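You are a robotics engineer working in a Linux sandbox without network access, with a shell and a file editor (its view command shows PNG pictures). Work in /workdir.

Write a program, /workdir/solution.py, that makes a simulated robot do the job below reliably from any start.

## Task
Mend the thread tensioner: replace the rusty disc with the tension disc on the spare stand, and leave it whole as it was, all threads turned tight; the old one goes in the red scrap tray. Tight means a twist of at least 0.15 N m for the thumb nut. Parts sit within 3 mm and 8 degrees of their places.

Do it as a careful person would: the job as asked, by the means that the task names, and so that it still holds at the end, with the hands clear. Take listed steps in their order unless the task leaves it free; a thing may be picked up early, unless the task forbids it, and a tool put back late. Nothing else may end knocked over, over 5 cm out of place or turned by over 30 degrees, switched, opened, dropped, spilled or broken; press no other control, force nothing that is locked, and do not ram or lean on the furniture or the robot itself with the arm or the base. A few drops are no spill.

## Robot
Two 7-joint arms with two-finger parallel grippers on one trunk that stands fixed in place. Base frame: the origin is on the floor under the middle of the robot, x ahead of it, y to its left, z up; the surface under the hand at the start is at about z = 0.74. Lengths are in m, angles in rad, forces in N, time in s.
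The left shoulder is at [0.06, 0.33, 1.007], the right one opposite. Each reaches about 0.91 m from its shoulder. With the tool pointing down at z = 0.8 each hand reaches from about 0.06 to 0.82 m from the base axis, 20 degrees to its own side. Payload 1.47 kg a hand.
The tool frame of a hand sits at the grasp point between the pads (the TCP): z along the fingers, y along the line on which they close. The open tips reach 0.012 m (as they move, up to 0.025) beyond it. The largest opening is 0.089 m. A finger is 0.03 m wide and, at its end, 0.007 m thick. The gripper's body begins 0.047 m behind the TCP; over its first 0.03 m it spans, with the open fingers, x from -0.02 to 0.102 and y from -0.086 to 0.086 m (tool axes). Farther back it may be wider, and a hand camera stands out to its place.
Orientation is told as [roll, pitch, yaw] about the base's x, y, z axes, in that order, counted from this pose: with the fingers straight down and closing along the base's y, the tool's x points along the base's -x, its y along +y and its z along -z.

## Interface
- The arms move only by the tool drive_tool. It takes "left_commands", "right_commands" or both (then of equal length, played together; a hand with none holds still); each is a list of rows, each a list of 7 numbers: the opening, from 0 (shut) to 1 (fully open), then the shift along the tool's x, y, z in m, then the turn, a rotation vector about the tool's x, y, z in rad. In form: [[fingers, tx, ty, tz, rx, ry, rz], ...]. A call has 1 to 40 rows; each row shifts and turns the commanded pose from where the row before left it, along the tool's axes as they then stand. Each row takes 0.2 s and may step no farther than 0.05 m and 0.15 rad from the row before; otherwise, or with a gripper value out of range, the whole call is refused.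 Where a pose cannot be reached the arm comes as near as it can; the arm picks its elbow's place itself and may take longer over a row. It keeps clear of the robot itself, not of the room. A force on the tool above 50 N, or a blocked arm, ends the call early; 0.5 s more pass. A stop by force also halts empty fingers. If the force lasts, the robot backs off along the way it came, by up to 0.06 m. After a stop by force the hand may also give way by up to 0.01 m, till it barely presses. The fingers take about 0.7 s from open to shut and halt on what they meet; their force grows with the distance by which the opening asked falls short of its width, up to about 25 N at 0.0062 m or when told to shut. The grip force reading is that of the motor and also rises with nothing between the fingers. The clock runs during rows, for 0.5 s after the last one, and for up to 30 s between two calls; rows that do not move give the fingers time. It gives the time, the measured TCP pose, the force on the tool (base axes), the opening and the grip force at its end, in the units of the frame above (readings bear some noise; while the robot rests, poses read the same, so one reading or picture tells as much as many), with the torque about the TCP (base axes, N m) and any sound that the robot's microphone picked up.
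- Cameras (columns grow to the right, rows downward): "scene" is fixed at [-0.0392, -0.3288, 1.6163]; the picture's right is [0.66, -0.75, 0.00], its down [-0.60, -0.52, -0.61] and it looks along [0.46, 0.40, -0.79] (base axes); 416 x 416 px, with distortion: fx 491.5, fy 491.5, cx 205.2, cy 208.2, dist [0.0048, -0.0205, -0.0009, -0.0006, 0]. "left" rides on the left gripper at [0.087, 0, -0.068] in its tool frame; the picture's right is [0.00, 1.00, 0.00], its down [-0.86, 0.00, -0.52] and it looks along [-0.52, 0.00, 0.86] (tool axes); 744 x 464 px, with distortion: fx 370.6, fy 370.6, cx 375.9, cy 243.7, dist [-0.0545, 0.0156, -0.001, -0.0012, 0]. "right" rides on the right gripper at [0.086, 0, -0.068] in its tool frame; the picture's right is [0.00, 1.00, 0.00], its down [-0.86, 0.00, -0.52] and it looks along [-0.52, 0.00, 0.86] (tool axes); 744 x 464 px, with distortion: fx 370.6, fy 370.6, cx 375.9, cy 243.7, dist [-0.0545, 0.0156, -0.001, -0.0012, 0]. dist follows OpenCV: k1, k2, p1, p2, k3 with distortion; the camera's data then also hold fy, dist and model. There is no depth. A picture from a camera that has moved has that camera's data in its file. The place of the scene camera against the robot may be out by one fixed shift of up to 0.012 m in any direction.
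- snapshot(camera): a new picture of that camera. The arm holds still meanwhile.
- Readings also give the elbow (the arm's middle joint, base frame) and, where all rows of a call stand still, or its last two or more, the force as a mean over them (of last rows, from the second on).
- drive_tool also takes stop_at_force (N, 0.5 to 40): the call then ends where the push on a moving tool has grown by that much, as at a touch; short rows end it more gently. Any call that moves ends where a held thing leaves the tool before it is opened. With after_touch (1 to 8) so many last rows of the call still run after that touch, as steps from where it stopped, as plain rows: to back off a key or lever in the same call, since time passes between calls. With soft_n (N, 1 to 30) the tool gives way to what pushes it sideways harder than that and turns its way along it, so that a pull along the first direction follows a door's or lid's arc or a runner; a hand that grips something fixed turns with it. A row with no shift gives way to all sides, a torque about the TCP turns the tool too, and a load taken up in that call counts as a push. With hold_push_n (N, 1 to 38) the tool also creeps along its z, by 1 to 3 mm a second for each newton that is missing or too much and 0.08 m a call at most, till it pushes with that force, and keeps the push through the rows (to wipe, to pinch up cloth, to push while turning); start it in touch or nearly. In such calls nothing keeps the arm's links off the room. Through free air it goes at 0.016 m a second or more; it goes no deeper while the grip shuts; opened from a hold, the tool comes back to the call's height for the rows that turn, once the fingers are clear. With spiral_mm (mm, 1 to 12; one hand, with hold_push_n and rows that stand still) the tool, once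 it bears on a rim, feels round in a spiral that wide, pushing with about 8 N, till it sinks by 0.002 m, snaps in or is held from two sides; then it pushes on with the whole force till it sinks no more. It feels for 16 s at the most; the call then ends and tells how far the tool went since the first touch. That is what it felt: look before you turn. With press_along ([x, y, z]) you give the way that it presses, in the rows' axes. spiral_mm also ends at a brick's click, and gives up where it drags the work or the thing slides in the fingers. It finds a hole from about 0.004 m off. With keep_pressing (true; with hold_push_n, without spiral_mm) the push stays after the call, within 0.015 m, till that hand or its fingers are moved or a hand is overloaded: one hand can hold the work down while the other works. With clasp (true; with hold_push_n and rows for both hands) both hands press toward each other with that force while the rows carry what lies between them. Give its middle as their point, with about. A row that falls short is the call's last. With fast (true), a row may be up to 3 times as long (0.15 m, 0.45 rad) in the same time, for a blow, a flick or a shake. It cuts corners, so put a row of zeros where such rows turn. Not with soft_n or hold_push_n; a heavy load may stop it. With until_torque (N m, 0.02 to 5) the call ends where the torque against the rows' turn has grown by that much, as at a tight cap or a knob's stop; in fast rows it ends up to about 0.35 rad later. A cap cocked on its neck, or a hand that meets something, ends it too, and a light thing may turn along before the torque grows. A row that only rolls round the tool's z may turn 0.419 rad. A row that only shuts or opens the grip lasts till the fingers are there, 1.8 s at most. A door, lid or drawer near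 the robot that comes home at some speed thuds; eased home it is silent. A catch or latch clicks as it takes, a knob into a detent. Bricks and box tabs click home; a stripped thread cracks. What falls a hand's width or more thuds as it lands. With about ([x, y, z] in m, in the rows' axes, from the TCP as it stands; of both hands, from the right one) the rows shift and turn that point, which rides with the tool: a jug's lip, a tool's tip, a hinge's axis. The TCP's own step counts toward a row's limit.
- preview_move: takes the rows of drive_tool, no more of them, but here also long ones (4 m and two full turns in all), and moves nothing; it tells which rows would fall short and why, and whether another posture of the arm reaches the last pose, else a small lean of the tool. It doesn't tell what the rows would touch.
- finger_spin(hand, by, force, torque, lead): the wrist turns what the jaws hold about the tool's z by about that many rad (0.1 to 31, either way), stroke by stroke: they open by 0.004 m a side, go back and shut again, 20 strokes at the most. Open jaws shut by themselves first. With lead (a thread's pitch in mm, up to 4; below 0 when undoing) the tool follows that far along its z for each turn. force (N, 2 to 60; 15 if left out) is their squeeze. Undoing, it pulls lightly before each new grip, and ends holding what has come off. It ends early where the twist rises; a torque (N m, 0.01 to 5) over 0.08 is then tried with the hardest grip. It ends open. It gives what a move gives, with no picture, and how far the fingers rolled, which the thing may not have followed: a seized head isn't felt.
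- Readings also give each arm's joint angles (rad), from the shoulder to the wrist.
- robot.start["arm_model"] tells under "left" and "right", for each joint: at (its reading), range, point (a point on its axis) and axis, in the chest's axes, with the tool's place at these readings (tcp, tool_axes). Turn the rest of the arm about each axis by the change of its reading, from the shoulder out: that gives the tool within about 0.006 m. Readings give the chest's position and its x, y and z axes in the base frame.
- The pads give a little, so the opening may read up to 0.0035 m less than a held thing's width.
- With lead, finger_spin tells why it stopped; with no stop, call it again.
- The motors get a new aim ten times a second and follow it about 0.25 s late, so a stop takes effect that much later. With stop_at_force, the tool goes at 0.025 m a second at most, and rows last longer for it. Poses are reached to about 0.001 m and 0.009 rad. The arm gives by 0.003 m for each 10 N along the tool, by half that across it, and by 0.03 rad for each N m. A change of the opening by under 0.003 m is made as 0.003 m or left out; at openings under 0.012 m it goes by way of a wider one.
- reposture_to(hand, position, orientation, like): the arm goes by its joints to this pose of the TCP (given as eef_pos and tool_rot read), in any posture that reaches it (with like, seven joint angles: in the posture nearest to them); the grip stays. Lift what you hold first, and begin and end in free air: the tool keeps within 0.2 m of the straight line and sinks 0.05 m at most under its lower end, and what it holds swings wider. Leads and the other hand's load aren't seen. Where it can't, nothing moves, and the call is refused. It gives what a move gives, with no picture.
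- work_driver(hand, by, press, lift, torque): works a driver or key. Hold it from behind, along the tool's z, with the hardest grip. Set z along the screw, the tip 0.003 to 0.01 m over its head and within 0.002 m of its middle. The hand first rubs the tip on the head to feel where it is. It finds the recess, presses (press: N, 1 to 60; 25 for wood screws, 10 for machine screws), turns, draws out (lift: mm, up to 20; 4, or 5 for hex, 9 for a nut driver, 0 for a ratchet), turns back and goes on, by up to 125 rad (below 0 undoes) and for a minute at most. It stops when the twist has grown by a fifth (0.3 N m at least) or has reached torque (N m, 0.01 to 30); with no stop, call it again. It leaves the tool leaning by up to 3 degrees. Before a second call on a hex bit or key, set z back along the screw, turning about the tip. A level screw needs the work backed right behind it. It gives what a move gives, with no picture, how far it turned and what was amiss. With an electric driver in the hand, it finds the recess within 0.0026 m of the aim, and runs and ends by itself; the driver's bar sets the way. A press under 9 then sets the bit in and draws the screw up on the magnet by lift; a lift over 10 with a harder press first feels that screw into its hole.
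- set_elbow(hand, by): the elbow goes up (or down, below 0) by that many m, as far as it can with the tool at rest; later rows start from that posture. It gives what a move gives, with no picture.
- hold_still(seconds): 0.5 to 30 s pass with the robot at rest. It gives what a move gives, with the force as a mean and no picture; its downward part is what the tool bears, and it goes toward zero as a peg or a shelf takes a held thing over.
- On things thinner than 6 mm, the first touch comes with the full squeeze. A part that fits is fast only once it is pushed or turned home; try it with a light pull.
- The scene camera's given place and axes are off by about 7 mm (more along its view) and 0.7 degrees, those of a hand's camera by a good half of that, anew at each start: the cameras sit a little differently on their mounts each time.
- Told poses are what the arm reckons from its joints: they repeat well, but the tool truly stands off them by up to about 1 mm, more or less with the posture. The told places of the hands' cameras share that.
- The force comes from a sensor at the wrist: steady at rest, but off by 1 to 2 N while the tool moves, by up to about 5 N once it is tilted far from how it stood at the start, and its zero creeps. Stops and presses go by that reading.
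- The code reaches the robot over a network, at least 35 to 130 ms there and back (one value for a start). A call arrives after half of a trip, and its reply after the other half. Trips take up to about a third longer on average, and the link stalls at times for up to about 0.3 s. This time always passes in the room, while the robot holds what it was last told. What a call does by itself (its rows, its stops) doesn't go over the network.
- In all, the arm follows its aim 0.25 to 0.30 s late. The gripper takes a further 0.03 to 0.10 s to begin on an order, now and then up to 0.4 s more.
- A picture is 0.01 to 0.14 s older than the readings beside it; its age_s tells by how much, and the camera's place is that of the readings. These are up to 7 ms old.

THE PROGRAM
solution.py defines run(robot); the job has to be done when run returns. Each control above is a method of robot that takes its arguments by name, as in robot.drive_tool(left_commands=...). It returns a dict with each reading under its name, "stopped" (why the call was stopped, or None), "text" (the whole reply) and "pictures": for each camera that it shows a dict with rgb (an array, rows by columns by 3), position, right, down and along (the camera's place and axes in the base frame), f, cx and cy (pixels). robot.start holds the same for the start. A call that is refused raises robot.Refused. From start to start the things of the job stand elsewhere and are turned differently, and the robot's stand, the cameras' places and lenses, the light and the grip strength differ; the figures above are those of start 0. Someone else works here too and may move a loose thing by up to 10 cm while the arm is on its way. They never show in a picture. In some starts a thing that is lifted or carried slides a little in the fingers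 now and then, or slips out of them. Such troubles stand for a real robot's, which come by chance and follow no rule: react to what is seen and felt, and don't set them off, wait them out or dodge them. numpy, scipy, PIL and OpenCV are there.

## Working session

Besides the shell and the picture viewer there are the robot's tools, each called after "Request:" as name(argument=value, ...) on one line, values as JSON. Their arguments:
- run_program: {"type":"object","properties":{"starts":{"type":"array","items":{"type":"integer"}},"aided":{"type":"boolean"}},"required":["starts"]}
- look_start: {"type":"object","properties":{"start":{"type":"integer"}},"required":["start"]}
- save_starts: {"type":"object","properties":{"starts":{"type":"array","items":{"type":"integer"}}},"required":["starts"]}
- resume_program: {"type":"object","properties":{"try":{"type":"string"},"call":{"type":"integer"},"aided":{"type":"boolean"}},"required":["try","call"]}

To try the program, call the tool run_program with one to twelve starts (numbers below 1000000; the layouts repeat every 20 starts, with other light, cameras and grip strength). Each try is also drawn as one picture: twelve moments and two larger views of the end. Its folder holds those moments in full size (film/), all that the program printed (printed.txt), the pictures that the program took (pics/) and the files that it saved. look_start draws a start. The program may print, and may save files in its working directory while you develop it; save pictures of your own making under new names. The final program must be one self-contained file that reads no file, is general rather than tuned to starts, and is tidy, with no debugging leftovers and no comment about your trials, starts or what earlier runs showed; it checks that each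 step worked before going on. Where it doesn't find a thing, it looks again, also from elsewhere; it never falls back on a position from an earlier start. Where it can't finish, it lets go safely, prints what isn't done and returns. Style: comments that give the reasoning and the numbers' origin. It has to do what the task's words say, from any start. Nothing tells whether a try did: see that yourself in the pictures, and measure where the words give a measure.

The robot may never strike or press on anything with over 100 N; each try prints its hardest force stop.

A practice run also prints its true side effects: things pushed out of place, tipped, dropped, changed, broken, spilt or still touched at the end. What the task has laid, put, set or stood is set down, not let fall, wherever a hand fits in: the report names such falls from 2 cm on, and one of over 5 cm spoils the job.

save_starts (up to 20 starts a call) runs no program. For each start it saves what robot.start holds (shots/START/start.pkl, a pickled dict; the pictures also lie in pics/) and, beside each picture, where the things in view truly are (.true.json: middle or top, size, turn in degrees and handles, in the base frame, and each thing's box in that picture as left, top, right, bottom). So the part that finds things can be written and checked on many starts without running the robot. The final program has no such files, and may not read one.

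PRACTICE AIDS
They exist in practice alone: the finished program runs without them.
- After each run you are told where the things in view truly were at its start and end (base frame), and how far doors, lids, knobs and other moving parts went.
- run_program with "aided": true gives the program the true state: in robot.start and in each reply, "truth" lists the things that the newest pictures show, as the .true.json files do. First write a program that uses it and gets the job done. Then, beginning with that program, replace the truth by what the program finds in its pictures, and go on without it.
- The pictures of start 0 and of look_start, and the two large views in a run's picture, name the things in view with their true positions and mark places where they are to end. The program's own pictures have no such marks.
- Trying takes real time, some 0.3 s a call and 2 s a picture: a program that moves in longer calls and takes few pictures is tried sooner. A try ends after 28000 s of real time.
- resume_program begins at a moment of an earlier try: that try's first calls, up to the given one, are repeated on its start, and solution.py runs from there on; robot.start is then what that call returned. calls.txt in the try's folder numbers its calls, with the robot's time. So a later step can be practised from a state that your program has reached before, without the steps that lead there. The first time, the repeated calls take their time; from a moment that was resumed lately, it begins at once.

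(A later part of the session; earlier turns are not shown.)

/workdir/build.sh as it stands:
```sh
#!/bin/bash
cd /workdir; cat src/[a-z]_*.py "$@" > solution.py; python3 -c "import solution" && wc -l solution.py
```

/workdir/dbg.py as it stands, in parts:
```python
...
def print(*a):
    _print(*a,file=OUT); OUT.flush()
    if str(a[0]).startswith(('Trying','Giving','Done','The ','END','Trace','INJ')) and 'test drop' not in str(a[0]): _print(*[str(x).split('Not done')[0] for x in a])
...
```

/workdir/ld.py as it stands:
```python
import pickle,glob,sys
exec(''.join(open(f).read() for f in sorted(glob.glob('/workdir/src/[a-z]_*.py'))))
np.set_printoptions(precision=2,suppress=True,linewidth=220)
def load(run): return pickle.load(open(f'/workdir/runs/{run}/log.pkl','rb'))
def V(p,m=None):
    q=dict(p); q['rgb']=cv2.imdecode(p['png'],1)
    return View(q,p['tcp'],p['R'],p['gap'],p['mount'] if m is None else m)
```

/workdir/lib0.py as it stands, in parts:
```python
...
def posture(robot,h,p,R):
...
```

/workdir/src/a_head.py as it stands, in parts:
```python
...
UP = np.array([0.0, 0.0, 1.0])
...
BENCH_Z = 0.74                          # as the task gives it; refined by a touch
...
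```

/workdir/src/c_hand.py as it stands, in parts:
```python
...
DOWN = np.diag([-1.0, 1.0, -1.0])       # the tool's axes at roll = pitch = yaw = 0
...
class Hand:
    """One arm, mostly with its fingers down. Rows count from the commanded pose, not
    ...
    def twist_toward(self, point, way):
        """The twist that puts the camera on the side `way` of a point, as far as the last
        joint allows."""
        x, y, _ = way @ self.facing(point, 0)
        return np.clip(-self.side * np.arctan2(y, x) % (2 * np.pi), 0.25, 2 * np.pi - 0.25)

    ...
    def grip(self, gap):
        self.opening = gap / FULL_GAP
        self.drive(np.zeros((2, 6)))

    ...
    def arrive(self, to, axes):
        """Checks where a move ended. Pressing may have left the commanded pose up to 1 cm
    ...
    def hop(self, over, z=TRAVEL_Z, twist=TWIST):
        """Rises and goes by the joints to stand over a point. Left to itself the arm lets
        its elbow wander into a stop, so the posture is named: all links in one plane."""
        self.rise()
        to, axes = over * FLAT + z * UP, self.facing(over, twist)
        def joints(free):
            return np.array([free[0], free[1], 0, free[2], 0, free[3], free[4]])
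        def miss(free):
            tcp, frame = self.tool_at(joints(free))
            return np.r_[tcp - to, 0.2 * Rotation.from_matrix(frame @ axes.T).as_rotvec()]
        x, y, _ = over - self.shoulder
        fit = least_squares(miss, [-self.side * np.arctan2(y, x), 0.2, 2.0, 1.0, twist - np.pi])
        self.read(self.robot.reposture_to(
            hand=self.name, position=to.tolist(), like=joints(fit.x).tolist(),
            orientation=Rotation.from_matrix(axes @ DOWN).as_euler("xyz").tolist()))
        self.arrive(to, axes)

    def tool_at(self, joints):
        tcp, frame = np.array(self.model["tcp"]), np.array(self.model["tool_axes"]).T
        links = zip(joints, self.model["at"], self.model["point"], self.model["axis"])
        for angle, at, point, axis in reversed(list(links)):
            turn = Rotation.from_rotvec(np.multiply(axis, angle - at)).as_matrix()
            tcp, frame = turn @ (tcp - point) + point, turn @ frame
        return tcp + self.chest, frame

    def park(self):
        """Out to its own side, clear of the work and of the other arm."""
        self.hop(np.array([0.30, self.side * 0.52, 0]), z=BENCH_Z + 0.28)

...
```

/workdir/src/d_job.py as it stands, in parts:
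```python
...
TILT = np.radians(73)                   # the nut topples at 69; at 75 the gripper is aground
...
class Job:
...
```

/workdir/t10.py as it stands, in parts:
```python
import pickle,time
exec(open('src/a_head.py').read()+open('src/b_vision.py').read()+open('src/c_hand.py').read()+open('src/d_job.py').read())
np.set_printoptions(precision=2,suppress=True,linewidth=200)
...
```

```bash
cd /workdir && sed -n 318,335p src/d_job.py && cat inj2.py && cat dbg.py && cat t38.py && ls shots | head -30
```

```text
        self.slip_over(seat, PIN_TOP - PEG_SEAT)
        # The board is light and may have come along, and the pins have 1.5 mm of play.
        self.let_go(self.held_foot * FLAT + seat * UP, play=0.004)
        self.taken[peg] = self.part

    def take_from_stand(self):
        self.spare_waits = False
        self.take(self.visit("spare stand", np.zeros(3), SPARE))

    def hop_beside_tray(self):
        """Stands on the tray's near side, clear of the tensioner's thread guides, and so
        turned that the tray lies along the picture's long side."""
        hand = self.hand
        way = self.places["scrap tray"].middle - hand.post
        far = np.linalg.norm(way)
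        beside = hand.post + way / far * max(far - max(TRAY_SIZE) / 2 - RUSTY.radius, 0.10)
        hand.hop(beside, twist=hand.twist_toward(beside, np.cross(way, UP)))



# ======== drop-and-recover loop (development only) ========
import random
COUNT={NUT:3,SPRING:3,COLLAR:2}
def drop(job,r):
    h=job.hand; tilt=r.choice([0,r.uniform(0.5,1.3)])
    at=h.post+[r.uniform(-0.06,0.05),r.uniform(0.1,0.33),0]
    h.hop(at,z=BENCH_Z+(0.15 if not tilt else 0.11),twist=r.uniform(1.2,2.4) if tilt else TWIST)
    if tilt: h.move(h.aim,h.aim_axes@Rotation.from_euler('y',tilt).as_matrix())
    v=r.uniform(0,0.02 if job.part is not NUT else 0.008); d=np.r_[(np.array([0,r.choice([-1,1]),0])*v)@h.aim_axes,0,0,0]; g=(h.gap+0.006)/FULL_GAP
    rows=[[0,*d],[0,*d],[g,*d],[g,*d],[g,*d*0]]
    h.read(h.robot.drive_tool(**{h.name+'_commands':[[float(x) for x in row] for row in rows]}))
    h.opening=g; h.adopt_pose(); h.rest()
    h.hop(h.tcp-[0.04,0,0],z=BENCH_Z+0.28); h.look()
    t=near_truth(h.tcp*FLAT+BENCH_Z*UP,job.part.name)
    print('INJ',job.part.name,None if t is None else (((np.array(t['centre'])-job.plate.middle)*1000).round().astype(int).tolist(),t['tilt']),'t=%.0f'%NOW[0])
def steps(self):
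    r=random.Random(int(self.left.tcp[0]*1e7)+SEED)
    def put():
        if left[self.part]:
            left[self.part]-=1; self.hand.look(); t=near_truth(self.hand.tcp,self.part.name)
            if t and t['tilt']>8: print('INJ held with tilt',t['tilt'])
            drop(self,r); self.tried=[]
            self.shift(self.part,self.retrieve,put,'peg board')
        else: self.put_on_board()
    left=dict(COUNT)
    return [('prep',self.prepare,())]+[(p.name,self.shift,(p,self.take_from_post,put,'peg board')) for p in COUNT]
Job.steps=steps
SEED=1


# ======== debug wrapper (development only) ========
import pickle, traceback
np.set_printoptions(precision=1, suppress=True, linewidth=220)
_print=print; OUT=open('dbg.txt','w')
def print(*a):
    _print(*a,file=OUT); OUT.flush()
    if str(a[0]).startswith(('Trying','Giving','Done','The ','END','Trace','INJ')) and 'test drop' not in str(a[0]): _print(*[str(x).split('Not done')[0] for x in a])
LOG=[]; CTX=['']; TRUE={}; NOW=[0]
_read=Hand.read
def read(self,reply):
    _read(self,reply); NOW[0]=reply['t']
    if reply.get('heard') or 'heard:' in reply['text']: print('      HEARD',[l for l in reply['text'].split('\n') if 'heard' in l],reply['t'])
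    self.reply=reply
Hand.read=read
def look(self):
    r=self.robot.snapshot(camera=self.name); pic=r['pictures'][self.name]
    self.truth=[t for t in r.get('truth') or [] if 'centre' in t]
    LOG.append(dict({k:v for k,v in pic.items() if k!='rgb'},png=cv2.imencode('.jpg',pic['rgb'],[cv2.IMWRITE_JPEG_QUALITY,97,cv2.IMWRITE_JPEG_SAMPLING_FACTOR,cv2.IMWRITE_JPEG_SAMPLING_FACTOR_444])[1],tag=CTX[-1],tcp=self.tcp,R=self.axes,gap=self.gap,hand=self.name,mount=self.mount,truth=self.truth))
    LAST[0]=self
    return View(pic,self.tcp,self.axes,self.gap,self.mount)
Hand.look=look; LAST=[None]
def near_truth(p,name=None):
    ts=[t for t in LAST[0].truth if (name is None or t['name']==name.replace('spare','tension'))]
    if not ts: return None
    return min(ts,key=lambda t:np.linalg.norm(np.array(t['centre'])-p))
def wrap(cls,name,show=None):
    f=getattr(cls,name)
    def g(self,*a,**k):
        label=name+' '+(self.part.name+' ' if getattr(self,'part',None) and name not in('visit','survey','calibrate','search') else '')+' '.join(x.name if isinstance(x,(Part,Hand)) else x for x in a if isinstance(x,(Part,Hand,str)))
        if show is None: print('  '*(len(CTX)-1)+label,'t=%.0f'%NOW[0])
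        CTX.append(label)
        try: r=f(self,*a,**k)
        except Exception as e:
            print('  '*(len(CTX)-1)+'!!',label,type(e).__name__,e); raise
        finally: CTX.pop()
        if show: print('  '*(len(CTX)-1)+label,show(self,a,r))
        return r
    setattr(cls,name,g)
for n in ('take_from_post','put_on_post','take_from_board','put_on_board','take_from_stand','put_in_tray','retrieve','lay_aside'):
    if hasattr(Job,n): wrap(Job,n)
wrap(Job,'calibrate',lambda s,a,r:(s.hand.name,s.hand.mount*1000,s.hand.post*1000))
wrap(Job,'feel_post',lambda s,a,r:(r-a[0])*1000)
wrap(Job,'survey',lambda s,a,r:(s.places[a[0]].middle*1000,round(np.degrees(s.places[a[0]].yaw))))
wrap(Job,'check_grasp',lambda s,a,r:(s.grasp*1000,s.hand.gap))
wrap(Hand,'feel_for_hole',lambda s,a,r:(s.tcp*1000,[l[:70] for l in s.reply['text'].split('\n') if 'went' in l or 'stopped' in l]))
wrap(Hand,'spin',lambda s,a,r:(s.tcp*1000,s.gap,s.reply.get('fingers rolled'),s.stopped))
_lower=Hand.lower
def lower(self,to,**k):
    r=_lower(self,to,**k)
    if r or CTX[-1].startswith(('slip','put_in')) and not k: print('  '*len(CTX)+'lower',r,(self.tcp-to)*1000,self.force)
    return r
Hand.lower=lower
_fa=find_attitude; SC=[]
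def find_attitude(*a):
    r=_fa(*a); SC.append(round(float(r[0]),2)); return r
def su(s,a,r):
    t=near_truth(r[0],s.part.name); sc=SC[:]; SC.clear()
    return ('#%d'%(len(LOG)-1),(r[0]-s.hand.post)*1000,'tilt %.0f yaw %.0f'%(np.degrees(np.arccos(np.clip(r[2][2],-1,1))),np.degrees(np.arctan2(r[2][1],r[2][0]))),sc,t and ((r[0]+r[1]*UP-t['centre'])*1000,t['tilt']))
wrap(Job,'size_up',su)
wrap(Job,'look_from_two_sides',False)
wrap(Job,'grab',lambda s,a,r:(s.grasp*1000,s.hand.gap))
wrap(Job,'roomiest_grip',lambda s,a,r:np.multiply(r,[1,1000]))
wrap(Job,'find_stray',lambda s,a,r:('#%d'%(len(LOG)-1),None if r is None else r*1000,(near_truth(s.hand.tcp,s.part.name) or {}).get('centre')))
wrap(Job,'touch_down',lambda s,a,r:(r*1000,np.array(s.hand.reply[s.hand.name+'_joint angles']),s.hand.reply[s.hand.name+'_elbow'],(s.hand.tcp[2]-s.bench)*1000))
TW=[]
wrap(Job,'is_tight',lambda s,a,r:(r,list(TW),TW.clear()))
_drive=Hand.drive
def drive(self,steps,**k):
    a,m=self.axes,self.moment; _drive(self,steps,**k)
    if CTX[-1].startswith('is_tight'): TW.append(round(self.moment[2]*100))
Hand.drive=drive
for n in ('slip_over','let_go','take','visit'): wrap(Job,n,False)
_fo=find_outline
def find_outline(views,part,guess,search):
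    f,c=_fo(views,part,guess,search); view=views[0]
    if not CTX[-1].startswith(('survey','size_up','retrieve')) and not (CTX[-1].startswith('check') and abs(guess[2]-JOB[0].held_foot[2])>0.001):
        t=near_truth(f,part.name)
        print('  '*len(CTX)+'#%d'%(len(LOG)-1),CTX[-1].split()[0],'outline',((f-guess)@view.axes)[:2]*1000,'%.2f'%c,'' if t is None else ('true-seen',(t['centre']-f-part.height/2*UP)@view.axes*1000,'tilt',t['tilt']))
    return f,c
_fs=find_seat
def find_seat(view,guess,part,search):
    r=_fs(view,guess,part,search)
    if part is None and not CTX[-1].startswith('survey'): print('  '*len(CTX)+'#%d'%(len(LOG)-1),'pin',None if r is None else (r-guess)[:2]*1000,'%.2f'%find_glint(view,guess+(PIN_GLINT-PEG_SEAT)*UP,0.003,search)[1])
    return r
JOB=[None]; _init=Job.__init__
def init(self,robot): JOB[0]=self; _init(self,robot)
Job.__init__=init
_run=run
def run(robot):
    try: _run(robot)
    except Exception: print(traceback.format_exc())
    finally: pickle.dump(LOG,open('log.pkl','wb')); print('END t=%.0f pics=%d'%(NOW[0],len(LOG)))
_ft=find_tray
def find_tray(view,bench):
    r=_ft(view,bench)
    red=Map(view,'red',bench+TRAY_RIM-0.005); red.shade=cv2.morphologyEx(red.shade,cv2.MORPH_CLOSE,np.ones((11,11),np.uint8))
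    t=[t for t in LAST[0].truth if t['name']=='scrap tray']
    print('  '*len(CTX)+'#%d tray %.2f'%(len(LOG)-1,red.matches(TRAY_SIZE,1)[0][0]),r and t and (r.middle-t[0]['centre'])[:2]*1000)
    return r
_arr=Hand.arrive
def arrive(self,to,axes):
    m=np.linalg.norm(self.tcp-to)
    if m>0.003: print('      MISS',CTX[-1],(self.tcp-to)*1000,self.stopped[:30])
    _arr(self,to,axes)
Hand.arrive=arrive
from ld import *
st=pickle.load(open('shots/0/start.pkl','rb'))
class R: start=st
h=Hand(R,'left'); print(np.round(h.model['range'],2).tolist()); print(np.round(h.model['point'],3).tolist(),h.model['tcp'])
print(np.round(Hand(R,'right').model['range'],2).tolist())
0
1
10
11
12
13
14
15
16
17
18
19
2
3
4
5
6
7
8
9
```

```bash
cd /workdir && python3 - <<'E'
import json,glob
for s in range(20):
    fs=glob.glob(f'shots/{s}/**/*scene*.true.json',recursive=True)
    if not fs: print(s,'none'); continue
    d=json.load(open(fs[0]))
    if s==0: print(json.dumps(d)[:1500])
    things=d if isinstance(d,list) else d.get('things',d)
    out=[]
    for t in things:
        n=t.get('name')
        if any(k in n for k in ('board','tray','stand','tensioner','nut')):
            p=t.get('middle') or t.get('top')
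            out.append(f"{n[:12]} {p[0]:.2f},{p[1]:.2f} {t.get('turn_deg',t.get('turn',''))}")
    print(s,' | '.join(out))
E
```

```text
{"time_s": 0.0, "things": [{"name": "tension disc", "centre": [0.584, -0.088, 0.764], "size": [0.038, 0.038, 0.006], "yaw": -65.0, "tilt": 0, "foot_top_z": [0.761, 0.767], "box": [302, 203, 320, 218]}, {"name": "tension disc", "centre": [0.48, 0.11, 0.798], "size": [0.038, 0.038, 0.006], "yaw": -90.0, "tilt": 0, "foot_top_z": [0.795, 0.801], "box": [202, 176, 219, 189]}, {"name": "brass collar", "centre": [0.48, 0.11, 0.805], "size": [0.026, 0.026, 0.008], "yaw": -90.0, "tilt": 0, "foot_top_z": [0.801, 0.809], "box": [204, 176, 217, 186]}, {"name": "cone spring", "centre": [0.48, 0.11, 0.819], "size": [0.022, 0.022, 0.02], "yaw": -90.0, "tilt": 0, "foot_top_z": [0.809, 0.829], "box": [206, 176, 216, 182]}, {"name": "thumb nut", "centre": [0.48, 0.11, 0.835], "size": [0.028, 0.028, 0.013], "yaw": -90.0, "tilt": 0, "foot_top_z": [0.829, 0.842], "box": [204, 164, 217, 176]}, {"name": "rusty disc", "centre": [0.48, 0.11, 0.792], "size": [0.038, 0.038, 0.006], "yaw": -90.0, "tilt": 0, "foot_top_z": [0.789, 0.795], "box": [202, 185, 219, 191]}, {"name": "red scrap tray", "top": [0.345, -0.193, 0.744], "size": [0.12, 0.1], "yaw": -85.0}, {"name": "scrap tray", "centre": [0.345, -0.193, 0.755], "size": [0.13, 0.11, 0.03], "yaw": -85.0, "tilt": 0, "foot_top_z": [0.74, 0.77], "box": [243, 279, 330, 363]}, {"name": "spare stand", "centre": [0.575, -0.092, 0.754], "size": [0.08, 0.09, 0.028], "yaw": -65.0, "tilt": 0, "foot_top_z": [0.74, 0.768], "box": [287, 199, 330, 241]}, {"name": "peTraceback (most recent call last):
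  File "<stdin>", line 13, in <module>
TypeError: 'NoneType' object is not subscriptable
```

```bash
cd /workdir && python3 - <<'E'
import json,glob
for s in range(20):
    fs=glob.glob(f'shots/{s}/**/*scene*.true.json',recursive=True)
    d=json.load(open(fs[0]))
    out=[]
    for t in d['things']:
        n=t.get('name')
        if n in ('peg board','scrap tray','spare stand','thumb nut') or 'board' in n:
            p=t.get('centre') or t.get('top')
            out.append(f"{n[:10]} {p[0]:.2f},{p[1]:.2f} {t.get('yaw','')}")
    print(s,' | '.join(out))
E
python3 t38.py
```

```text
0 thumb nut 0.48,0.11 -90.0 | scrap tray 0.34,-0.19 -85.0 | spare stan 0.57,-0.09 -65.0 | peg board 0.48,0.36 -90.0
1 thumb nut 0.58,0.21 -90.0 | scrap tray 0.52,-0.13 -117.0 | spare stan 0.59,0.06 -103.0 | peg board 0.58,0.46 -90.0
2 thumb nut 0.43,0.11 -90.0 | scrap tray 0.35,-0.12 -121.0 | spare stan 0.53,-0.09 -59.0 | peg board 0.43,0.36 -90.0
3 thumb nut 0.43,0.21 -90.0 | peg board 0.43,0.46 -90.0 | spare stan 0.48,-0.03 -97.0 | scrap tray 0.29,-0.09 -84.0
4 thumb nut 0.48,0.16 -90.0 | scrap tray 0.37,-0.15 -97.0 | peg board 0.48,0.41 -90.0 | spare stan 0.44,0.02 -90.0
5 thumb nut 0.43,0.16 -90.0 | spare stan 0.48,-0.03 -91.0 | scrap tray 0.36,-0.18 -86.0 | peg board 0.43,0.41 -90.0
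6 thumb nut 0.43,0.21 -90.0 | scrap tray 0.46,-0.14 -70.0 | spare stan 0.40,0.07 -78.0 | peg board 0.43,0.46 -90.0
7 thumb nut 0.48,0.11 -90.0 | peg board 0.48,0.36 -90.0 | scrap tray 0.42,-0.12 -108.0 | spare stan 0.57,-0.07 -117.0
8 thumb nut 0.43,0.06 -90.0 | scrap tray 0.36,-0.18 -91.0 | spare stan 0.53,-0.14 -98.0 | peg board 0.43,0.31 -90.0
9 thumb nut 0.48,0.16 -90.0 | peg board 0.48,0.41 -90.0 | scrap tray 0.40,-0.14 -63.0 | spare stan 0.54,0.01 -101.0
10 thumb nut 0.53,0.06 -90.0 | peg board 0.53,0.31 -90.0 | scrap tray 0.42,-0.21 -94.0 | spare stan 0.62,-0.17 -103.0
11 thumb nut 0.43,0.21 -90.0 | peg board 0.43,0.46 -90.0 | scrap tray 0.43,-0.09 -110.0 | spare stan 0.50,0.09 -79.0
12 thumb nut 0.43,0.16 -90.0 | spare stan 0.48,-0.04 -100.0 | scrap tray 0.30,-0.08 -74.0 | peg board 0.43,0.41 -90.0
13 thumb nut 0.58,0.06 -90.0 | scrap tray 0.45,-0.25 -75.0 | spare stan 0.63,-0.14 -92.0
14 thumb nut 0.53,0.21 -90.0 | scrap tray 0.47,-0.09 -66.0 | spare stan 0.56,0.07 -80.0 | peg board 0.53,0.46 -90.0
15 thumb nut 0.53,0.21 -90.0 | scrap tray 0.41,0.01 -89.0 | peg board 0.53,0.46 -90.0 | spare stan 0.56,0.06 -103.0
16 thumb nut 0.53,0.06 -90.0 | scrap tray 0.40,-0.10 -64.0 | spare stan 0.61,-0.08 -114.0 | peg board 0.53,0.31 -90.0
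17 thumb nut 0.43,0.11 -90.0 | scrap tray 0.38,-0.20 -66.0 | spare stan 0.52,-0.03 -91.0 | peg board 0.43,0.36 -90.0
18 thumb nut 0.53,0.06 -90.0 | peg board 0.53,0.31 -90.0 | scrap tray 0.43,-0.18 -54.0 | spare stan 0.58,-0.14 -93.0
19 thumb nut 0.43,0.06 -90.0 | scrap tray 0.34,-0.22 -80.0 | peg board 0.43,0.31 -90.0 | spare stan 0.53,-0.11 -64.0
[[-3.05, 3.05], [-2.02, 2.06], [-3.05, 3.05], [-0.05, 3.16], [-3.05, 3.05], [-1.66, 3.11], [-3.05, 3.05]]
[[0.06, 0.33, 0.0], [0.06, 0.33, 0.0], [-0.044, 0.459, 0.242], [-0.006, 0.436, 0.27], [0.274, 0.247, 0.365], [0.274, 0.247, 0.365], [0.335, 0.202, 0.268]] [0.3352, 0.202, 0.118]
[[-3.05, 3.05], [-2.02, 2.06], [-3.05, 3.05], [-0.05, 3.16], [-3.05, 3.05], [-1.66, 3.11], [-3.05, 3.05]]
```

```bash
cd /workdir && cat > inj4.py <<'E'


# ======== tilt reach test (development only) ========
def run(robot):
    job=Job(robot); h=job.left; job.right.park(); h.grip(0.02)
    out=open('dbg.txt','w')
    for px in (0.43,0.48,0.58):
        for py in (0.06,0.11,0.21):
            for name,off,cs in (('A',(-0.12,0.09),0.3),('B',(-0.12,0.09),0.1),('C',(-0.14,0.20),0.2)):
                aside=np.array([px+off[0],py+off[1],BENCH_Z])
                h.hop(aside,twist=h.twist_toward(aside,np.array([cs,-1,0])))
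                tilted=h.aim_axes@Rotation.from_euler('y',TILT).as_matrix()
                way=aside+0.07*UP-h.aim
                rows=[[0.2,*(way@h.aim_axes),0,TILT,0],[0.2,*((-0.055*UP)@tilted),0,0,0]]
                r=robot.preview_move(left_commands=[[float(x) for x in row] for row in rows])
                print(px,py,name,r['text'][:400].replace('\n',' '),file=out)
E
./build.sh inj4.py
```

```text
1239 solution.py
```

Request:
run_program(starts=[119], aided=true)

```text
start 119: the program ran to its end; ended at 44 s after 56 calls; force stops 0; side effects: none; picture: runs/028_start119/film.png
truly, at the start (base frame, m): tension disc middle [0.541, -0.11, 0.764], turned -64.0 degrees; tension disc middle [0.43, 0.06, 0.798], turned -90.0 degrees; brass collar middle [0.43, 0.06, 0.805], turned -90.0 degrees; cone spring middle [0.43, 0.06, 0.819], turned -90.0 degrees; thumb nut middle [0.43, 0.06, 0.835], turned -90.0 degrees; rusty disc middle [0.43, 0.06, 0.792], turned -90.0 degrees; red scrap tray top [0.34, -0.218, 0.744], turned -80.0 degrees; peg board middle [0.43, 0.31, 0.754], turned -90.0 degrees; leaflet middle [0.699, 0.189, 0.873], turned -70.0 degrees; scrap tray middle [0.34, -0.218, 0.755], turned -80.0 degrees; spare stand middle [0.532, -0.114, 0.754], turned -64.0 degrees
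truly, at the end (base frame, m): tension disc middle [0.541, -0.11, 0.764], turned -64.0 degrees; tension disc middle [0.43, 0.06, 0.798], turned -90.0 degrees; brass collar middle [0.43, 0.06, 0.805], turned -90.0 degrees; cone spring middle [0.43, 0.06, 0.819], turned -90.0 degrees; thumb nut middle [0.43, 0.06, 0.835], turned -90.0 degrees; rusty disc middle [0.43, 0.06, 0.792], turned -90.0 degrees; peg board middle [0.43, 0.31, 0.754], turned -90.0 degrees; leaflet middle [0.699, 0.189, 0.873], turned -70.0 degrees; scrap tray middle [0.34, -0.218, 0.755], turned -80.0 degrees
```

```bash
cd /workdir && cat runs/028_start119/dbg.txt 2>/dev/null || ls runs/028_start119
```

```text
0.43 0.06 A every row is in reach
0.43 0.06 B every row is in reach
0.43 0.06 C every row is in reach
0.43 0.11 A every row is in reach
0.43 0.11 B every row is in reach
0.43 0.11 C every row is in reach
0.43 0.21 A every row is in reach
0.43 0.21 B every row is in reach
0.43 0.21 C every row is in reach
0.48 0.06 A every row is in reach
0.48 0.06 B every row is in reach
0.48 0.06 C every row is in reach
0.48 0.11 A every row is in reach
0.48 0.11 B every row is in reach
0.48 0.11 C every row is in reach
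0.48 0.21 A every row is in reach
0.48 0.21 B every row is in reach
0.48 0.21 C every row is in reach
0.58 0.06 A every row is in reach
0.58 0.06 B every row is in reach
0.58 0.06 C every row is in reach
0.58 0.11 A every row is in reach
0.58 0.11 B every row is in reach
0.58 0.11 C every row is in reach
0.58 0.21 A every row is in reach
0.58 0.21 B every row is in reach
0.58 0.21 C every row is in reach
```

```bash
cd /workdir && ls runs | tail -12; grep -n "MISS\|touch_down\|!!" runs/027_start119/dbg.txt | tail -30; tail -12 runs/027_start119/calls.txt | cut -c1-260
```

```text
024_start115
024_start116
024_start118
025_start113
026_start113
027_start113
027_start117
027_start119
027_start120
027_start121
027_start122
028_start119
40:    !! visit peg board Lost test drop
41:  !! put_on_board brass collar  Lost test drop
55:    touch_down brass collar  (np.float64(0.699590682506579), array([ 0.6, -0.1,  0. ,  2.8, -0. ,  0.4, -2.2]), [0.079, 0.315, 1.3039], np.float64(29.920391922470312))
74:    !! visit peg board Lost test drop
75:  !! put_on_board tension disc  Lost test drop
104:  !! put_in_tray rusty disc  Lost test drop
122:  touch_down rusty disc  (np.float64(0.8000799266290048), array([ 0.5, -0.1, -0.1,  2.8, -0. ,  0.4, -2.4]), [0.0841, -0.3239, 1.3041], np.float64(29.820391922470325))
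133:  !! put_on_post spare disc  Lost test drop
162:  !! put_on_post tension disc  Lost test drop
188:  !! put_on_post brass collar  Lost test drop
202:    touch_down brass collar  (np.float64(1.0009706826833442), array([ 0.6, -0.1, -0. ,  2.8,  0. ,  0.4, -2.2]), [0.085, 0.3119, 1.3032], np.float64(26.120391922470287))
221:  !! put_on_post cone spring  Lost test drop
235:    touch_down cone spring  (np.float64(0.8000000000000229), array([ 0.6, -0.1, -0. ,  2.8,  0. ,  0.4, -2.2]), [0.0839, 0.3129, 1.3028], np.float64(28.320391922470268))
252:    !! visit peg board thumb nut Lost the thumb nut or its peg isn't to be seen on the peg board
253:  !! take_from_board thumb nut  Lost the thumb nut or its peg isn't to be seen on the peg board
268:    !! lay_aside thumb nut  Lost test drop
269:  !! retrieve thumb nut  Lost test drop
283:    touch_down thumb nut  (np.float64(0.898581963697076), array([ 0.6, -0.1, -0. ,  2.8,  0. ,  0.4, -2.2]), [0.086, 0.3121, 1.3029], np.float64(26.92039192247031))
287:      MISS touch_down thumb nut  [ 0.4 -0.3 28.2] 
288:      !! touch_down thumb nut  Trouble the left arm fell short of its way ()
289:    !! lay_aside thumb nut  Trouble the left arm fell short of its way ()
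290:  !! retrieve thumb nut  Trouble the left arm fell short of its way ()
294:  touch_down thumb nut  (np.float64(7.21489095263983), array([ 0.6, -0.1, -0. ,  2.8, -0. ,  0.4, -2.2]), [0.0839, 0.3119, 1.3031], np.float64(26.0203919224703))
665 1198.8 s drive_tool
666 1202.0 s drive_tool
667 1205.3 s reposture_to
668 1206.5 s drive_tool
669 1207.5 s drive_tool
670 1210.6 s drive_tool
671 1212.1 s drive_tool
672 1213.1 s drive_tool
673 1214.3 s drive_tool
674 1215.9 s drive_tool
675 1217.0 s drive_tool
676 1219.2 s reposture_to
```

```bash
cd /workdir && sed -n 255,300p runs/027_start119/dbg.txt | cut -c1-220; grep -c . runs/027_start119/calls.txt; sed -n 650,676p runs/027_start119/calls.txt | tr '\n' ';'; grep -h "touch_down" runs/02[0-7]*/dbg.txt | grep -v "\-0\. ,\| 0\. ,  2" | cut -c1-200 | tail -40
```

```text
retrieve thumb nut  t=1054
      #134 pin [-0.   2.3] 0.88
      #134 pin [-0.4  2.7] 0.88
      #134 pin [0.  2.5] 0.87
      #134 pin [0.2 3.1] 0.86
      #134 tray 0.14 None
  find_stray thumb nut  ('#134', array([441.2, 254.8, 762.8]), [0.444, 0.255, 0.755])
  size_up thumb nut  ('#136', array([ 14.7, 195.6,   9. ]), 'tilt 180 yaw 0', [0.24, 0.42], (array([0.6, 0.3, 1.3]), 180))
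  roomiest_grip thumb nut  [5.7 0. ]
  grab thumb nut  (array([-0.1, -0.2, 19. ]), 0.0279)
  lay_aside thumb nut  t=1090
      HEARD ['heard: thud'] 1098.0
INJ thumb nut f=0.83 ([-88, 112, 6], 180) t=1101
    !! lay_aside thumb nut  Lost test drop
  !! retrieve thumb nut  Lost test drop
Trying again: test drop.
retrieve thumb nut  t=1101
      #139 pin [3.2 0.2] 0.87
      #139 pin [2.9 0.4] 0.84
      #139 pin [3.3 0.6] 0.87
      #139 pin [3.4 1. ] 0.89
      #139 tray 0.65 None
  find_stray thumb nut  ('#139', array([336.6, 171.2, 762.8]), [0.342, 0.171, 0.746])
  size_up thumb nut  ('#141', array([-87.4, 111.5,   0. ]), 'tilt 180 yaw 0', [0.49], (array([0.5, 0.2, 1.3]), 180))
  roomiest_grip thumb nut  [0.7 0. ]
  grab thumb nut  (array([-0.2, -0.5, 19.5]), 0.0279)
  lay_aside thumb nut  t=1139
        lower True [ 0.1 -0.2 19.9] [0.1 0.  1.1]
    touch_down thumb nut  (np.float64(0.898581963697076), array([ 0.6, -0.1, -0. ,  2.8,  0. ,  0.4, -2.2]), [0.086, 0.3121, 1.3029], np.float64(26.92039192247031))
  size_up thumb nut  ('#143', array([-120.7,   90.1,    0. ]), 'tilt 180 yaw 0', [0.47], (array([ 0.2, -0.2,  1.3]), 180))
  grab thumb nut  (array([-7.5, -0.3, 18.8]), 0.0279)
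  lay_aside thumb nut  t=1182
      MISS touch_down thumb nut  [ 0.4 -0.3 28.2] 
      !! touch_down thumb nut  Trouble the left arm fell short of its way ()
    !! lay_aside thumb nut  Trouble the left arm fell short of its way ()
  !! retrieve thumb nut  Trouble the left arm fell short of its way ()
Giving up: the left arm fell short of its way (). Not done: refit the thumb nut.
lay_aside thumb nut  t=1199
      lower True [ 0.6 -1.1 26.4] [-0.1 -0.2  0.8]
  touch_down thumb nut  (np.float64(7.21489095263983), array([ 0.6, -0.1, -0. ,  2.8, -0. ,  0.4, -2.2]), [0.0839, 0.3119, 1.3031], np.float64(26.0203919224703))
END t=1219 pics=144
676
650 1161.4 s drive_tool;651 1162.4 s drive_tool;652 1169.4 s drive_tool;653 1170.4 s drive_tool;654 1171.4 s drive_tool;655 1172.5 s drive_tool;656 1173.5 s drive_tool;657 1174.5 s drive_tool;658 1175.9 s drive_tool;659 1178.1 s drive_tool;660 1181.5 s drive_tool;661 1184.1 s reposture_to;662 1188.6 s drive_tool;663 1189.6 s drive_tool;664 1192.2 s drive_tool;665 1198.8 s drive_tool;666 1202.0 s drive_tool;667 1205.3 s reposture_to;668 1206.5 s drive_tool;669 1207.5 s drive_tool;670 1210.6 s drive_tool;671 1212.1 s drive_tool;672 1213.1 s drive_tool;673 1214.3 s drive_tool;674 1215.9 s drive_tool;675 1217.0 s drive_tool;676 1219.2 s reposture_to;    touch_down thumb nut  (np.float64(2.990698266866376), array([ 1.5, -1. , -2.1,  2.8,  0.9,  0.5, -2.8]), [0.084, 0.5869, 1.155], np.float64(30.22039192247028))
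    touch_down cone spring  (np.float64(5.251506318743493), array([ 1.5, -1. , -2.1,  2.8,  0.9,  0.5, -2.8]), [0.0832, 0.589, 1.1511], np.float64(29.12039192247029))
    touch_down cone spring  (np.float64(6.0342087180214055), array([ 1.5, -1. , -2.1,  2.8,  0.9,  0.5, -2.8]), [0.0839, 0.5891, 1.1529], np.float64(29.620391922470347))
    touch_down thumb nut  (np.float64(1.9814335947395678), array([-0.2,  0.6, -0.3,  2.3,  1.4,  1.5, -2.9]), [0.2582, 0.393, 1.2198], np.float64(28.920391922470312))
    touch_down thumb nut  (np.float64(1.5870262379885647), array([ 0.7, -1.6, -2.5,  2.9, -1.1,  0.7, -1.5]), [-0.1391, 0.5459, 0.962], np.float64(28.720391922470334))
    touch_down cone spring  (np.float64(4.221744322278509), array([ 0.7, -1.6, -2.5,  2.9, -1.1,  0.7, -1.5]), [-0.1381, 0.5479, 0.9619], np.float64(28.520391922470356))
    touch_down cone spring  (np.float64(4.365870420030671), array([ 0.7, -1.6, -2.5,  2.9, -1.1,  0.7, -1.5]), [-0.1379, 0.548, 0.961], np.float64(28.320391922470378))
    touch_down cone spring  (np.float64(5.522445085902716), array([ 1.1, -0.8, -2.2,  2.8,  0.4,  0.8, -2.6]), [0.003, 0.5611, 1.1869], np.float64(29.020391922470303))
    touch_down cone spring  (np.float64(4.2044819140001355), array([ 1.1, -0.9, -2.1,  2.9,  0.4,  0.6, -2.6]), [-0.0048, 0.578, 1.1591], np.float64(28.320391922470268))
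    touch_down thumb nut  (np.float64(2.011968245443363), array([ 1.1, -0.8, -2.2,  2.7,  0.4,  0.8, -2.6]), [0.001, 0.561, 1.1851], np.float64(29.12039192247029))
    touch_down brass collar  (np.float64(1.6164483844883781), array([ 0.1, -0.3,  0. ,  3. ,  0. ,  0.4, -2.2]), [0.0221, 0.3349, 1.302], np.float64(33.220391922470284))
    touch_down brass collar  (np.float64(2.392786608804376), array([ 1.1, -0.8, -2.2,  2.8,  0.4,  0.8, -2.6]), [0.0029, 0.561, 1.1858], np.float64(28.720391922470334))
    touch_down cone spring  (np.float64(5.556209107237864), array([ 0.4,  0.5, -0.5,  2.6,  1.8,  1.5, -3. ]), [0.238, 0.2749, 1.2392], np.float64(29.320391922470378))
    touch_down cone spring  (np.float64(4.666639739731915), array([ 0.4,  0.5, -0.5,  2.6,  1.8,  1.5, -3. ]), [0.2378, 0.2749, 1.2389], np.float64(29.220391922470277))
    touch_down brass collar  (np.float64(0.7874801628761086), array([ 0.1, -0.3,  0. ,  3. ,  0. ,  0.4, -2.2]), [0.0361, 0.333, 1.3041], np.float64(25.9203919224702))
  touch_down rusty disc  (np.float64(0.8000000000000229), array([ 0.8,  0.6,  0.1,  1.9, -0.1,  0.7, -2.2]), [0.199, 0.1821, 1.2251], np.float64(29.820391922470215))
    touch_down thumb nut  (np.float64(0.9417451435399515), array([ 0.1, -0.2,  0. ,  3. ,  0. ,  0.4, -2.2]), [0.039, 0.3329, 1.3041], np.float64(26.320391922470378))
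    touch_down cone spring  (np.float64(4.824665388629801), array([ 1.1, -0.8, -2.2,  2.8,  0.4,  0.8, -2.6]), [0.0031, 0.5611, 1.1859], np.float64(29.320391922470378))
    touch_down thumb nut  (np.float64(11.19983380572387), array([ 0.1, -0.3,  0. ,  3. ,  0. ,  0.4, -2.2]), [0.017, 0.3358, 1.301], np.float64(36.52039192247037))
    touch_down thumb nut  (np.float64(2.012414396737716), array([ 1.1, -0.8, -2.2,  2.8,  0.4,  0.8, -2.6]), [0.0018, 0.561, 1.1858], np.float64(29.020391922470303))
  touch_down rusty disc  (np.float64(0.6001307741287931), array([ 0.8,  0.6,  0.1,  1.8, -0.1,  0.8, -2.5]), [0.1991, 0.1679, 1.2139], np.float64(30.12039192247029))
    touch_down cone spring  (np.float64(4.667747093235364), array([ 1.5, -0.8, -2.2,  2.7,  0.8,  0.7, -2.8]), [0.0849, 0.562, 1.192], np.float64(28.320391922470268))
    touch_down cone spring  (np.float64(5.411070644438465), array([ 1.5, -0.8, -2.2,  2.7,  0.8,  0.7, -2.8]), [0.0849, 0.563, 1.1911], np.float64(29.12039192247029))
    touch_down thumb nut  (np.float64(2.4349486271381116), array([ 0.5,  0.5, -0.6,  2.6,  1.8,  1.5, -3. ]), [0.239, 0.2721, 1.2381], np.float64(29.020391922470303))
    touch_down thumb nut  (np.float64(-6.273192854805321), array([ 0.1, -0.3,  0. ,  3. ,  0. ,  0.4, -2.2]), [0.0299, 0.3329, 1.303], np.float64(27.220391922470277))
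    touch_down thumb nut  (np.float64(1.4114648429706111), array([ 1.2, -0.8, -2.2,  2.8,  0.4,  0.8, -2.6]), [0.004, 0.56, 1.1868], np.float64(28.12039192247029))
  touch_down rusty disc  (np.float64(0.6998295397492305), array([ 0.8,  0.6,  0.1,  1.9, -0.1,  0.7, -2.3]), [0.2, 0.1841, 1.2252], np.float64(29.620391922470233))
    touch_down cone spring  (np.float64(4.976620085687666), array([ 1.1, -0.8, -2.2,  2.8,  0.4,  0.8, -2.6]), [0.003, 0.561, 1.186], np.float64(28.82039192247021))
    touch_down thumb nut  (np.float64(2.050370915897437), array([ 1.1, -0.9, -2.1,  2.9,  0.3,  0.6, -2.5]), [-0.0088, 0.5769, 1.1579], np.float64(29.42039192247026))
  touch_down rusty disc  (np.float64(1.8981884237055935), array([ 0.3,  0.2, -0.1,  2.5,  0. ,  0.5, -2.5]), [0.1599, -0.3049, 1.2861], np.float64(29.020391922470303))
  touch_down rusty disc  (np.float64(1.19995924685945), array([ 0.8,  0.3, -0.1,  2.3,  0.1,  0.6,  3. ]), [0.1622, 0.2249, 1.2662], np.float64(28.920391922470312))
  touch_down rusty disc  (np.float64(1.0000078495784326), array([ 0.5,  0.2, -0.1,  2.5,  0. ,  0.5, -2.4]), [0.1489, -0.2909, 1.288], np.float64(29.820391922470325))
    touch_down cone spring  (np.float64(6.23533854686531), array([ 0.7, -1.6, -2.5,  2.9, -1.1,  0.7, -1.5]), [-0.1388, 0.5471, 0.9619], np.float64(30.22039192247028))
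  touch_down rusty disc  (np.float64(1.2999832488779228), array([ 0.5,  0. , -0.1,  2.7,  0. ,  0.4, -2.6]), [0.116, -0.305, 1.2981], np.float64(28.82039192247032))
      MISS touch_down thumb nut  [ 0.4 -0.3 28.2] 
      !! touch_down thumb nut  Trouble the left arm fell short of its way ()
  touch_down rusty disc  (np.float64(0.8006217504984425), array([ 1. ,  0.7,  0.1,  1.7, -0.1,  0.8, -2.5]), [0.176, 0.137, 1.2019], np.float64(30.020391922470303))
    touch_down cone spring  (np.float64(4.375694492008808), array([ 1.5, -1. , -2.1,  2.8,  0.9,  0.5, -2.8]), [0.0851, 0.5889, 1.151], np.float64(29.12039192247029))
    touch_down cone spring  (np.float64(0.901209140360848), array([ 0.1,  0.2, -0.1,  2.5,  0. ,  0.5, -2.3]), [0.1621, 0.319, 1.2859], np.float64(28.320391922470378))
    touch_down cone spring  (np.float64(5.120244473593716), array([-0.2,  0.6, -0.3,  2.3,  1.4,  1.5, -2.9]), [0.2578, 0.395, 1.2201], np.float64(29.12039192247029))
```

```bash
cd /workdir && cat > inj4.py <<'E'


# ======== tilt reach test (development only) ========
def run(robot):
    st=robot.start
    print({k:st[k] for k in ('left_eef_pos','left_tool_rot','left_joint angles','left_elbow')})
    R=Rotation.from_euler("xyz", st["left_tool_rot"]).as_matrix() @ DOWN
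    rows=[[0,*((-0.005*UP)@R),0,0,0]]*11
    rows=[[float(x) for x in row] for row in rows]
    print(robot.preview_move(left_commands=rows)['text'])
    for like in ([0.4,0.5,-0.5,2.6,1.8,1.5,-3.0],[1.1,-0.8,-2.2,2.8,0.4,0.8,-2.6]):
        try:
            r=robot.reposture_to(hand='left',position=list(np.add(st['left_eef_pos'],[0,0,0.03])),orientation=st['left_tool_rot'],like=like)
            print(r['left_joint angles'],r['left_elbow'],r['left_eef_pos'],r['stopped'])
            print(robot.preview_move(left_commands=rows+rows[:6])['text'])
        except robot.Refused as e: print('refused',e)
E
./build.sh inj4.py
```

```text
1239 solution.py
```

Request:
resume_program(try="027_start119", call=663, aided=true)

```text
start 119: the program ran to its end; ended at 1194 s after 4 calls; force stops 0; side effects: tn nut is still touched; picture: runs/029_start119/film.png
truly, at the start (base frame, m): tension disc middle [0.541, -0.11, 0.764], turned -64.0 degrees; tension disc middle [0.43, 0.06, 0.798], turned -90.0 degrees; brass collar middle [0.43, 0.06, 0.805], turned -90.0 degrees; cone spring middle [0.43, 0.06, 0.819], turned -90.0 degrees; thumb nut middle [0.43, 0.06, 0.835], turned -90.0 degrees; rusty disc middle [0.43, 0.06, 0.792], turned -90.0 degrees; red scrap tray top [0.34, -0.218, 0.744], turned -80.0 degrees; peg board middle [0.43, 0.31, 0.754], turned -90.0 degrees; leaflet middle [0.699, 0.189, 0.873], turned -70.0 degrees; scrap tray middle [0.34, -0.218, 0.755], turned -80.0 degrees; spare stand middle [0.532, -0.114, 0.754], turned -64.0 degrees
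truly, at the end (base frame, m): tension disc middle [0.43, 0.06, 0.792], turned -78.0 degrees; tension disc middle [0.43, 0.059, 0.798], turned 19.0 degrees; brass collar middle [0.429, 0.059, 0.805], turned 32.0 degrees; cone spring middle [0.429, 0.059, 0.819], turned -97.0 degrees; thumb nut middle [0.31, 0.148, 0.829], turned 120.0 degrees; rusty disc middle [0.343, -0.22, 0.747], turned -140.0 degrees; peg board middle [0.43, 0.31, 0.754], turned -90.0 degrees; spare stand middle [0.532, -0.114, 0.754], turned -64.0 degrees; leaflet middle [0.699, 0.189, 0.873], turned -70.0 degrees; scrap tray middle [0.34, -0.217, 0.755], turned -80.0 degrees
{'left_eef_pos': [0.3054, 0.1645, 0.8109], 'left_tool_rot': [0.002, 1.271, 1.86], 'left_joint angles': [0.976, -1.477, -2.449, 3.005, -1.168, 0.396, -1.367], 'left_elbow': [-0.0781, 0.593, 0.995]}
left hand would fall short: row 7, 8, 9, 10, 11 (row 7: the arm would meet the robot's body; short by 0.004 m and 0.0 rad; another posture of the arm reaches the last pose)
[-0.108, -0.089, -0.098, 3.023, 1.583, 1.255, -2.918] [0.0848, 0.3379, 1.303] [0.3054, 0.1642, 0.841] None
every row is in reach
refused it found no way there; nothing moved
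```

```bash
cd /workdir && cp -r src src_v6 && python3 - <<'E'
import re
p='src/c_hand.py'; s=open(p).read()
old=s[s.index("        self.read(self.robot.reposture_to("):s.index("    def tool_at(")]
new='''        self.swing(to, axes, joints(fit.x))

    def swing(self, to, axes, posture):
        """Goes to a pose by the joints, with them as near to `posture` as it allows."""
        self.read(self.robot.reposture_to(
            hand=self.name, position=to.tolist(), like=posture.tolist(),
            orientation=Rotation.from_matrix(axes @ DOWN).as_euler("xyz").tolist()))
        self.arrive(to, axes)

'''
s=s.replace(old,new); open(p,'w').write(s)
E
cat > inj4.py <<'E'


# ======== tilt reach test (development only) ========
def run(robot):
    job=Job(robot); job.right.park()
    out=open('dbg.txt','w'); last=[None]
    _r=Hand.read
    def read(self,reply): _r(self,reply); last[0]=reply
    Hand.read=read
    for h,pxs in ((job.left,(0.43,0.48,0.53,0.58)),(job.right,(0.43,0.58))):
      h.grip(0.02)
      for px in pxs:
        for py in ((0.06,0.11,0.16,0.21) if h is job.left else (0.06,0.21)):
            aside=np.array([px-0.12,py+0.09,BENCH_Z])
            h.hop(aside,twist=h.twist_toward(aside,np.array([0.3,-h.side,0])))
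            j0=np.array(last[0][h.name+'_joint angles']); t0=last[0]['t']
            tilted=h.aim_axes@Rotation.from_euler('y',TILT).as_matrix()
            try: h.swing(h.aim,tilted,np.array([0,0.3,-0.3,2.6,1.6,1.4,-2.9]))
            except robot.Refused as e: print(h.name,px,py,'REFUSED',e,file=out); continue
            j1=np.array(last[0][h.name+'_joint angles'])
            path=np.array([h.tool_at(j0+(j1-j0)*k)[0] for k in np.linspace(0,1,21)])-h.aim
            rows=[[0.2,*((-0.005*UP)@tilted),0,0,0]]*27
            r=robot.preview_move(**{h.name+'_commands':[[float(x) for x in row] for row in rows]})
            print(h.name,px,py,j0.round(1),j1.round(2),'%.1fs'%(last[0]['t']-t0),(path.min(0)*1000).round(),(path.max(0)*1000).round(),r['text'][:200].replace('\n',' '),file=out)
      h.park()
E
./build.sh inj4.py
```

```text
1252 solution.py
```

Request:
run_program(starts=[113], aided=true)

```text
start 113: the program crashed; ended at 116 s after 61 calls; force stops 0; side effects: none; picture: runs/030_start113/film.png
truly, at the start (base frame, m): tension disc middle [0.644, -0.139, 0.764], turned -92.0 degrees; tension disc middle [0.58, 0.06, 0.798], turned -90.0 degrees; brass collar middle [0.58, 0.06, 0.805], turned -90.0 degrees; cone spring middle [0.58, 0.06, 0.819], turned -90.0 degrees; thumb nut middle [0.58, 0.06, 0.835], turned -90.0 degrees; rusty disc middle [0.58, 0.06, 0.792], turned -90.0 degrees; red scrap tray top [0.452, -0.247, 0.744], turned -75.0 degrees; peg board middle [0.58, 0.31, 0.754], turned -90.0 degrees; scrap tray middle [0.452, -0.247, 0.755], turned -75.0 degrees
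truly, at the end (base frame, m): tension disc middle [0.644, -0.139, 0.764], turned -92.0 degrees; tension disc middle [0.58, 0.06, 0.798], turned -90.0 degrees; brass collar middle [0.58, 0.06, 0.805], turned -90.0 degrees; cone spring middle [0.58, 0.06, 0.819], turned -90.0 degrees; thumb nut middle [0.58, 0.06, 0.835], turned -90.0 degrees; rusty disc middle [0.58, 0.06, 0.792], turned -90.0 degrees; red scrap tray top [0.452, -0.247, 0.744], turned -75.0 degrees; peg board middle [0.58, 0.31, 0.754], turned -90.0 degrees; spare stand middle [0.634, -0.139, 0.754], turned -92.0 degrees; scrap tray middle [0.452, -0.247, 0.755], turned -75.0 degrees; leaflet middle [0.835, -0.053, 0.873], turned -93.0 degrees
Traceback (most recent call last):
  File "solution.py", line 1242, in run
    h.hop(aside,twist=h.twist_toward(aside,np.array([0.3,-h.side,0])))
    ~~~~~^^^^^^^^^^^^^^^^^^^^^^^^^^^^^^^^^^^^^^^^^^^^^^^^^^^^^^^^^^^^^
  File "solution.py", line 553, in hop
    self.swing(to, axes, joints(fit.x))
    ~~~~~~~~~~^^^^^^^^^^^^^^^^^^^^^^^^^
  File "solution.py", line 557, in swing
    self.read(self.robot.reposture_to(
              ~~~~~~~~~~~~~~~~~~~~~~~^
Refused: it found no way there; nothing moved
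```

```bash
cd /workdir && cat runs/$(ls runs | tail -1)/dbg.txt
```

```text
left 0.43 0.06 REFUSED it found no way there; nothing moved
left 0.43 0.11 [ 0.5 -0.6 -0.   2.8  0.   0.9 -0.8] [-0.47 -0.36  0.06  3.04  1.34  1.37 -2.68] 2.9s [-68. -13. -43.] [-0. 19. -0.] left hand would fall short: row 17, 20, 21, 22, 23, 24, 25, 26, 27 (row 17: joint 7 at its end (1 is at the shoulder); short by 0.004 m and 0.0 rad; another posture of the arm reaches the last pose)
left 0.43 0.16 [ 0.3 -0.7 -0.   2.8  0.   1.  -1. ] [-0.36 -0.26 -0.29  2.95  1.1   1.38 -2.69] 2.7s [-58. -16. -38.] [0. 9. 0.] every row is in reach
left 0.43 0.21 [ 0.1 -0.7 -0.   2.9 -0.   1.  -1.2] [-0.43 -0.15 -0.39  2.83  0.96  1.47 -2.73] 2.6s [-52. -22. -33.] [0. 3. 0.] every row is in reach
left 0.48 0.06 [ 0.5 -0.3  0.   2.6  0.   0.9 -0.7] [-0.06 -0.2  -0.02  2.91  1.63  1.21 -2.69] 3.0s [-70. -18. -38.] [-0. 11.  0.] every row is in reach
left 0.48 0.11 [ 0.4 -0.4  0.   2.7  0.   0.9 -0.9] [-0.21 -0.18 -0.11  2.88  1.41  1.29 -2.68] 2.8s [-65. -15. -40.] [ 0. 12.  0.] every row is in reach
left 0.48 0.16 [ 0.3 -0.4 -0.   2.7  0.   0.9 -1. ] [-0.29 -0.11 -0.23  2.81  1.23  1.37 -2.69] 2.7s [-60. -17. -39.] [ 0.  8. -0.] every row is in reach
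left 0.48 0.21 [ 0.1 -0.5 -0.   2.7 -0.   0.9 -1.2] [-0.4  -0.02 -0.28  2.7   1.1   1.46 -2.72] 2.6s [-56. -21. -37.] [1. 5. 1.] every row is in reach
left 0.53 0.06 [ 0.5 -0.1  0.   2.4  0.   0.9 -0.8] [ 0.16 -0.05 -0.22  2.74  1.64  1.2  -2.68] 3.1s [-67. -20. -37.] [1. 7. 0.] every row is in reach
left 0.53 0.11 [ 0.3 -0.2  0.   2.5  0.   0.8 -0.9] [-0.15 -0.03 -0.11  2.72  1.47  1.28 -2.67] 2.8s [-64. -17. -40.] [ 0.  9. -0.] every row is in reach
left 0.53 0.16 [ 0.2 -0.3 -0.   2.6 -0.   0.8 -1.1] [-0.16  0.02 -0.27  2.66  1.32  1.37 -2.67] 2.6s [-62. -19. -40.] [0. 7. 0.] every row is in reach
left 0.53 0.21 [ 0.1 -0.3 -0.   2.6 -0.   0.9 -1.2] [-0.08  0.1  -0.5   2.57  1.2   1.48 -2.68] 2.6s [-59. -23. -38.] [1. 3. 0.] every row is in reach
left 0.58 0.06 [ 0.5 -0.  -0.   2.3 -0.   0.9 -0.9] [-0.03  0.08 -0.03  2.58  1.64  1.2  -2.64] 2.8s [-65. -20. -37.] [-0.  5.  0.] every row is in reach
left 0.58 0.11 [ 0.2 -0.1  0.2  2.3  0.   0.9 -1. ] [-0.12  0.1  -0.1   2.56  1.49  1.28 -2.64] 2.7s [-62. -20. -38.] [1. 6. 1.] every row is in reach
left 0.58 0.16 [ 0.1 -0.1  0.1  2.4  0.   0.9 -1.1] [-0.2   0.14 -0.17  2.5   1.37  1.37 -2.64] 2.6s [-59. -20. -40.] [ 1.  6. -0.] every row is in reach
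left 0.58 0.21 [ 0.  -0.1  0.1  2.4  0.   0.8 -1.2] [-0.13  0.2  -0.38  2.43  1.28  1.48 -2.64] 2.4s [-59. -22. -40.] [0. 4. 0.] every row is in reach
right 0.43 0.06 [ 1.1  0.3  0.   1.9 -0.   1.  -0.2] [ 1.09  0.13 -0.08  2.49  2.76  0.78 -2.94] 3.9s [-108.    0.  -11.] [ 0. 55. 22.] every row is in reach
right 0.43 0.21 [ 1.2  0.8  0.   1.  -0.   1.3 -0.1] [ 1.43  0.49 -0.27  1.96  2.92  0.6  -2.87] 4.1s [-139.   -1.   -5.] [ 1. 91. 57.] every row is in reach
right 0.58 0.06 [ 0.9  0.6  0.   1.4 -0.   1.1 -0.4] [ 0.59  0.38  0.16  2.14  2.36  0.74 -2.75] 3.5s [-79.  -1.  -9.] [ 2. 65. 24.] every row is in reach
```

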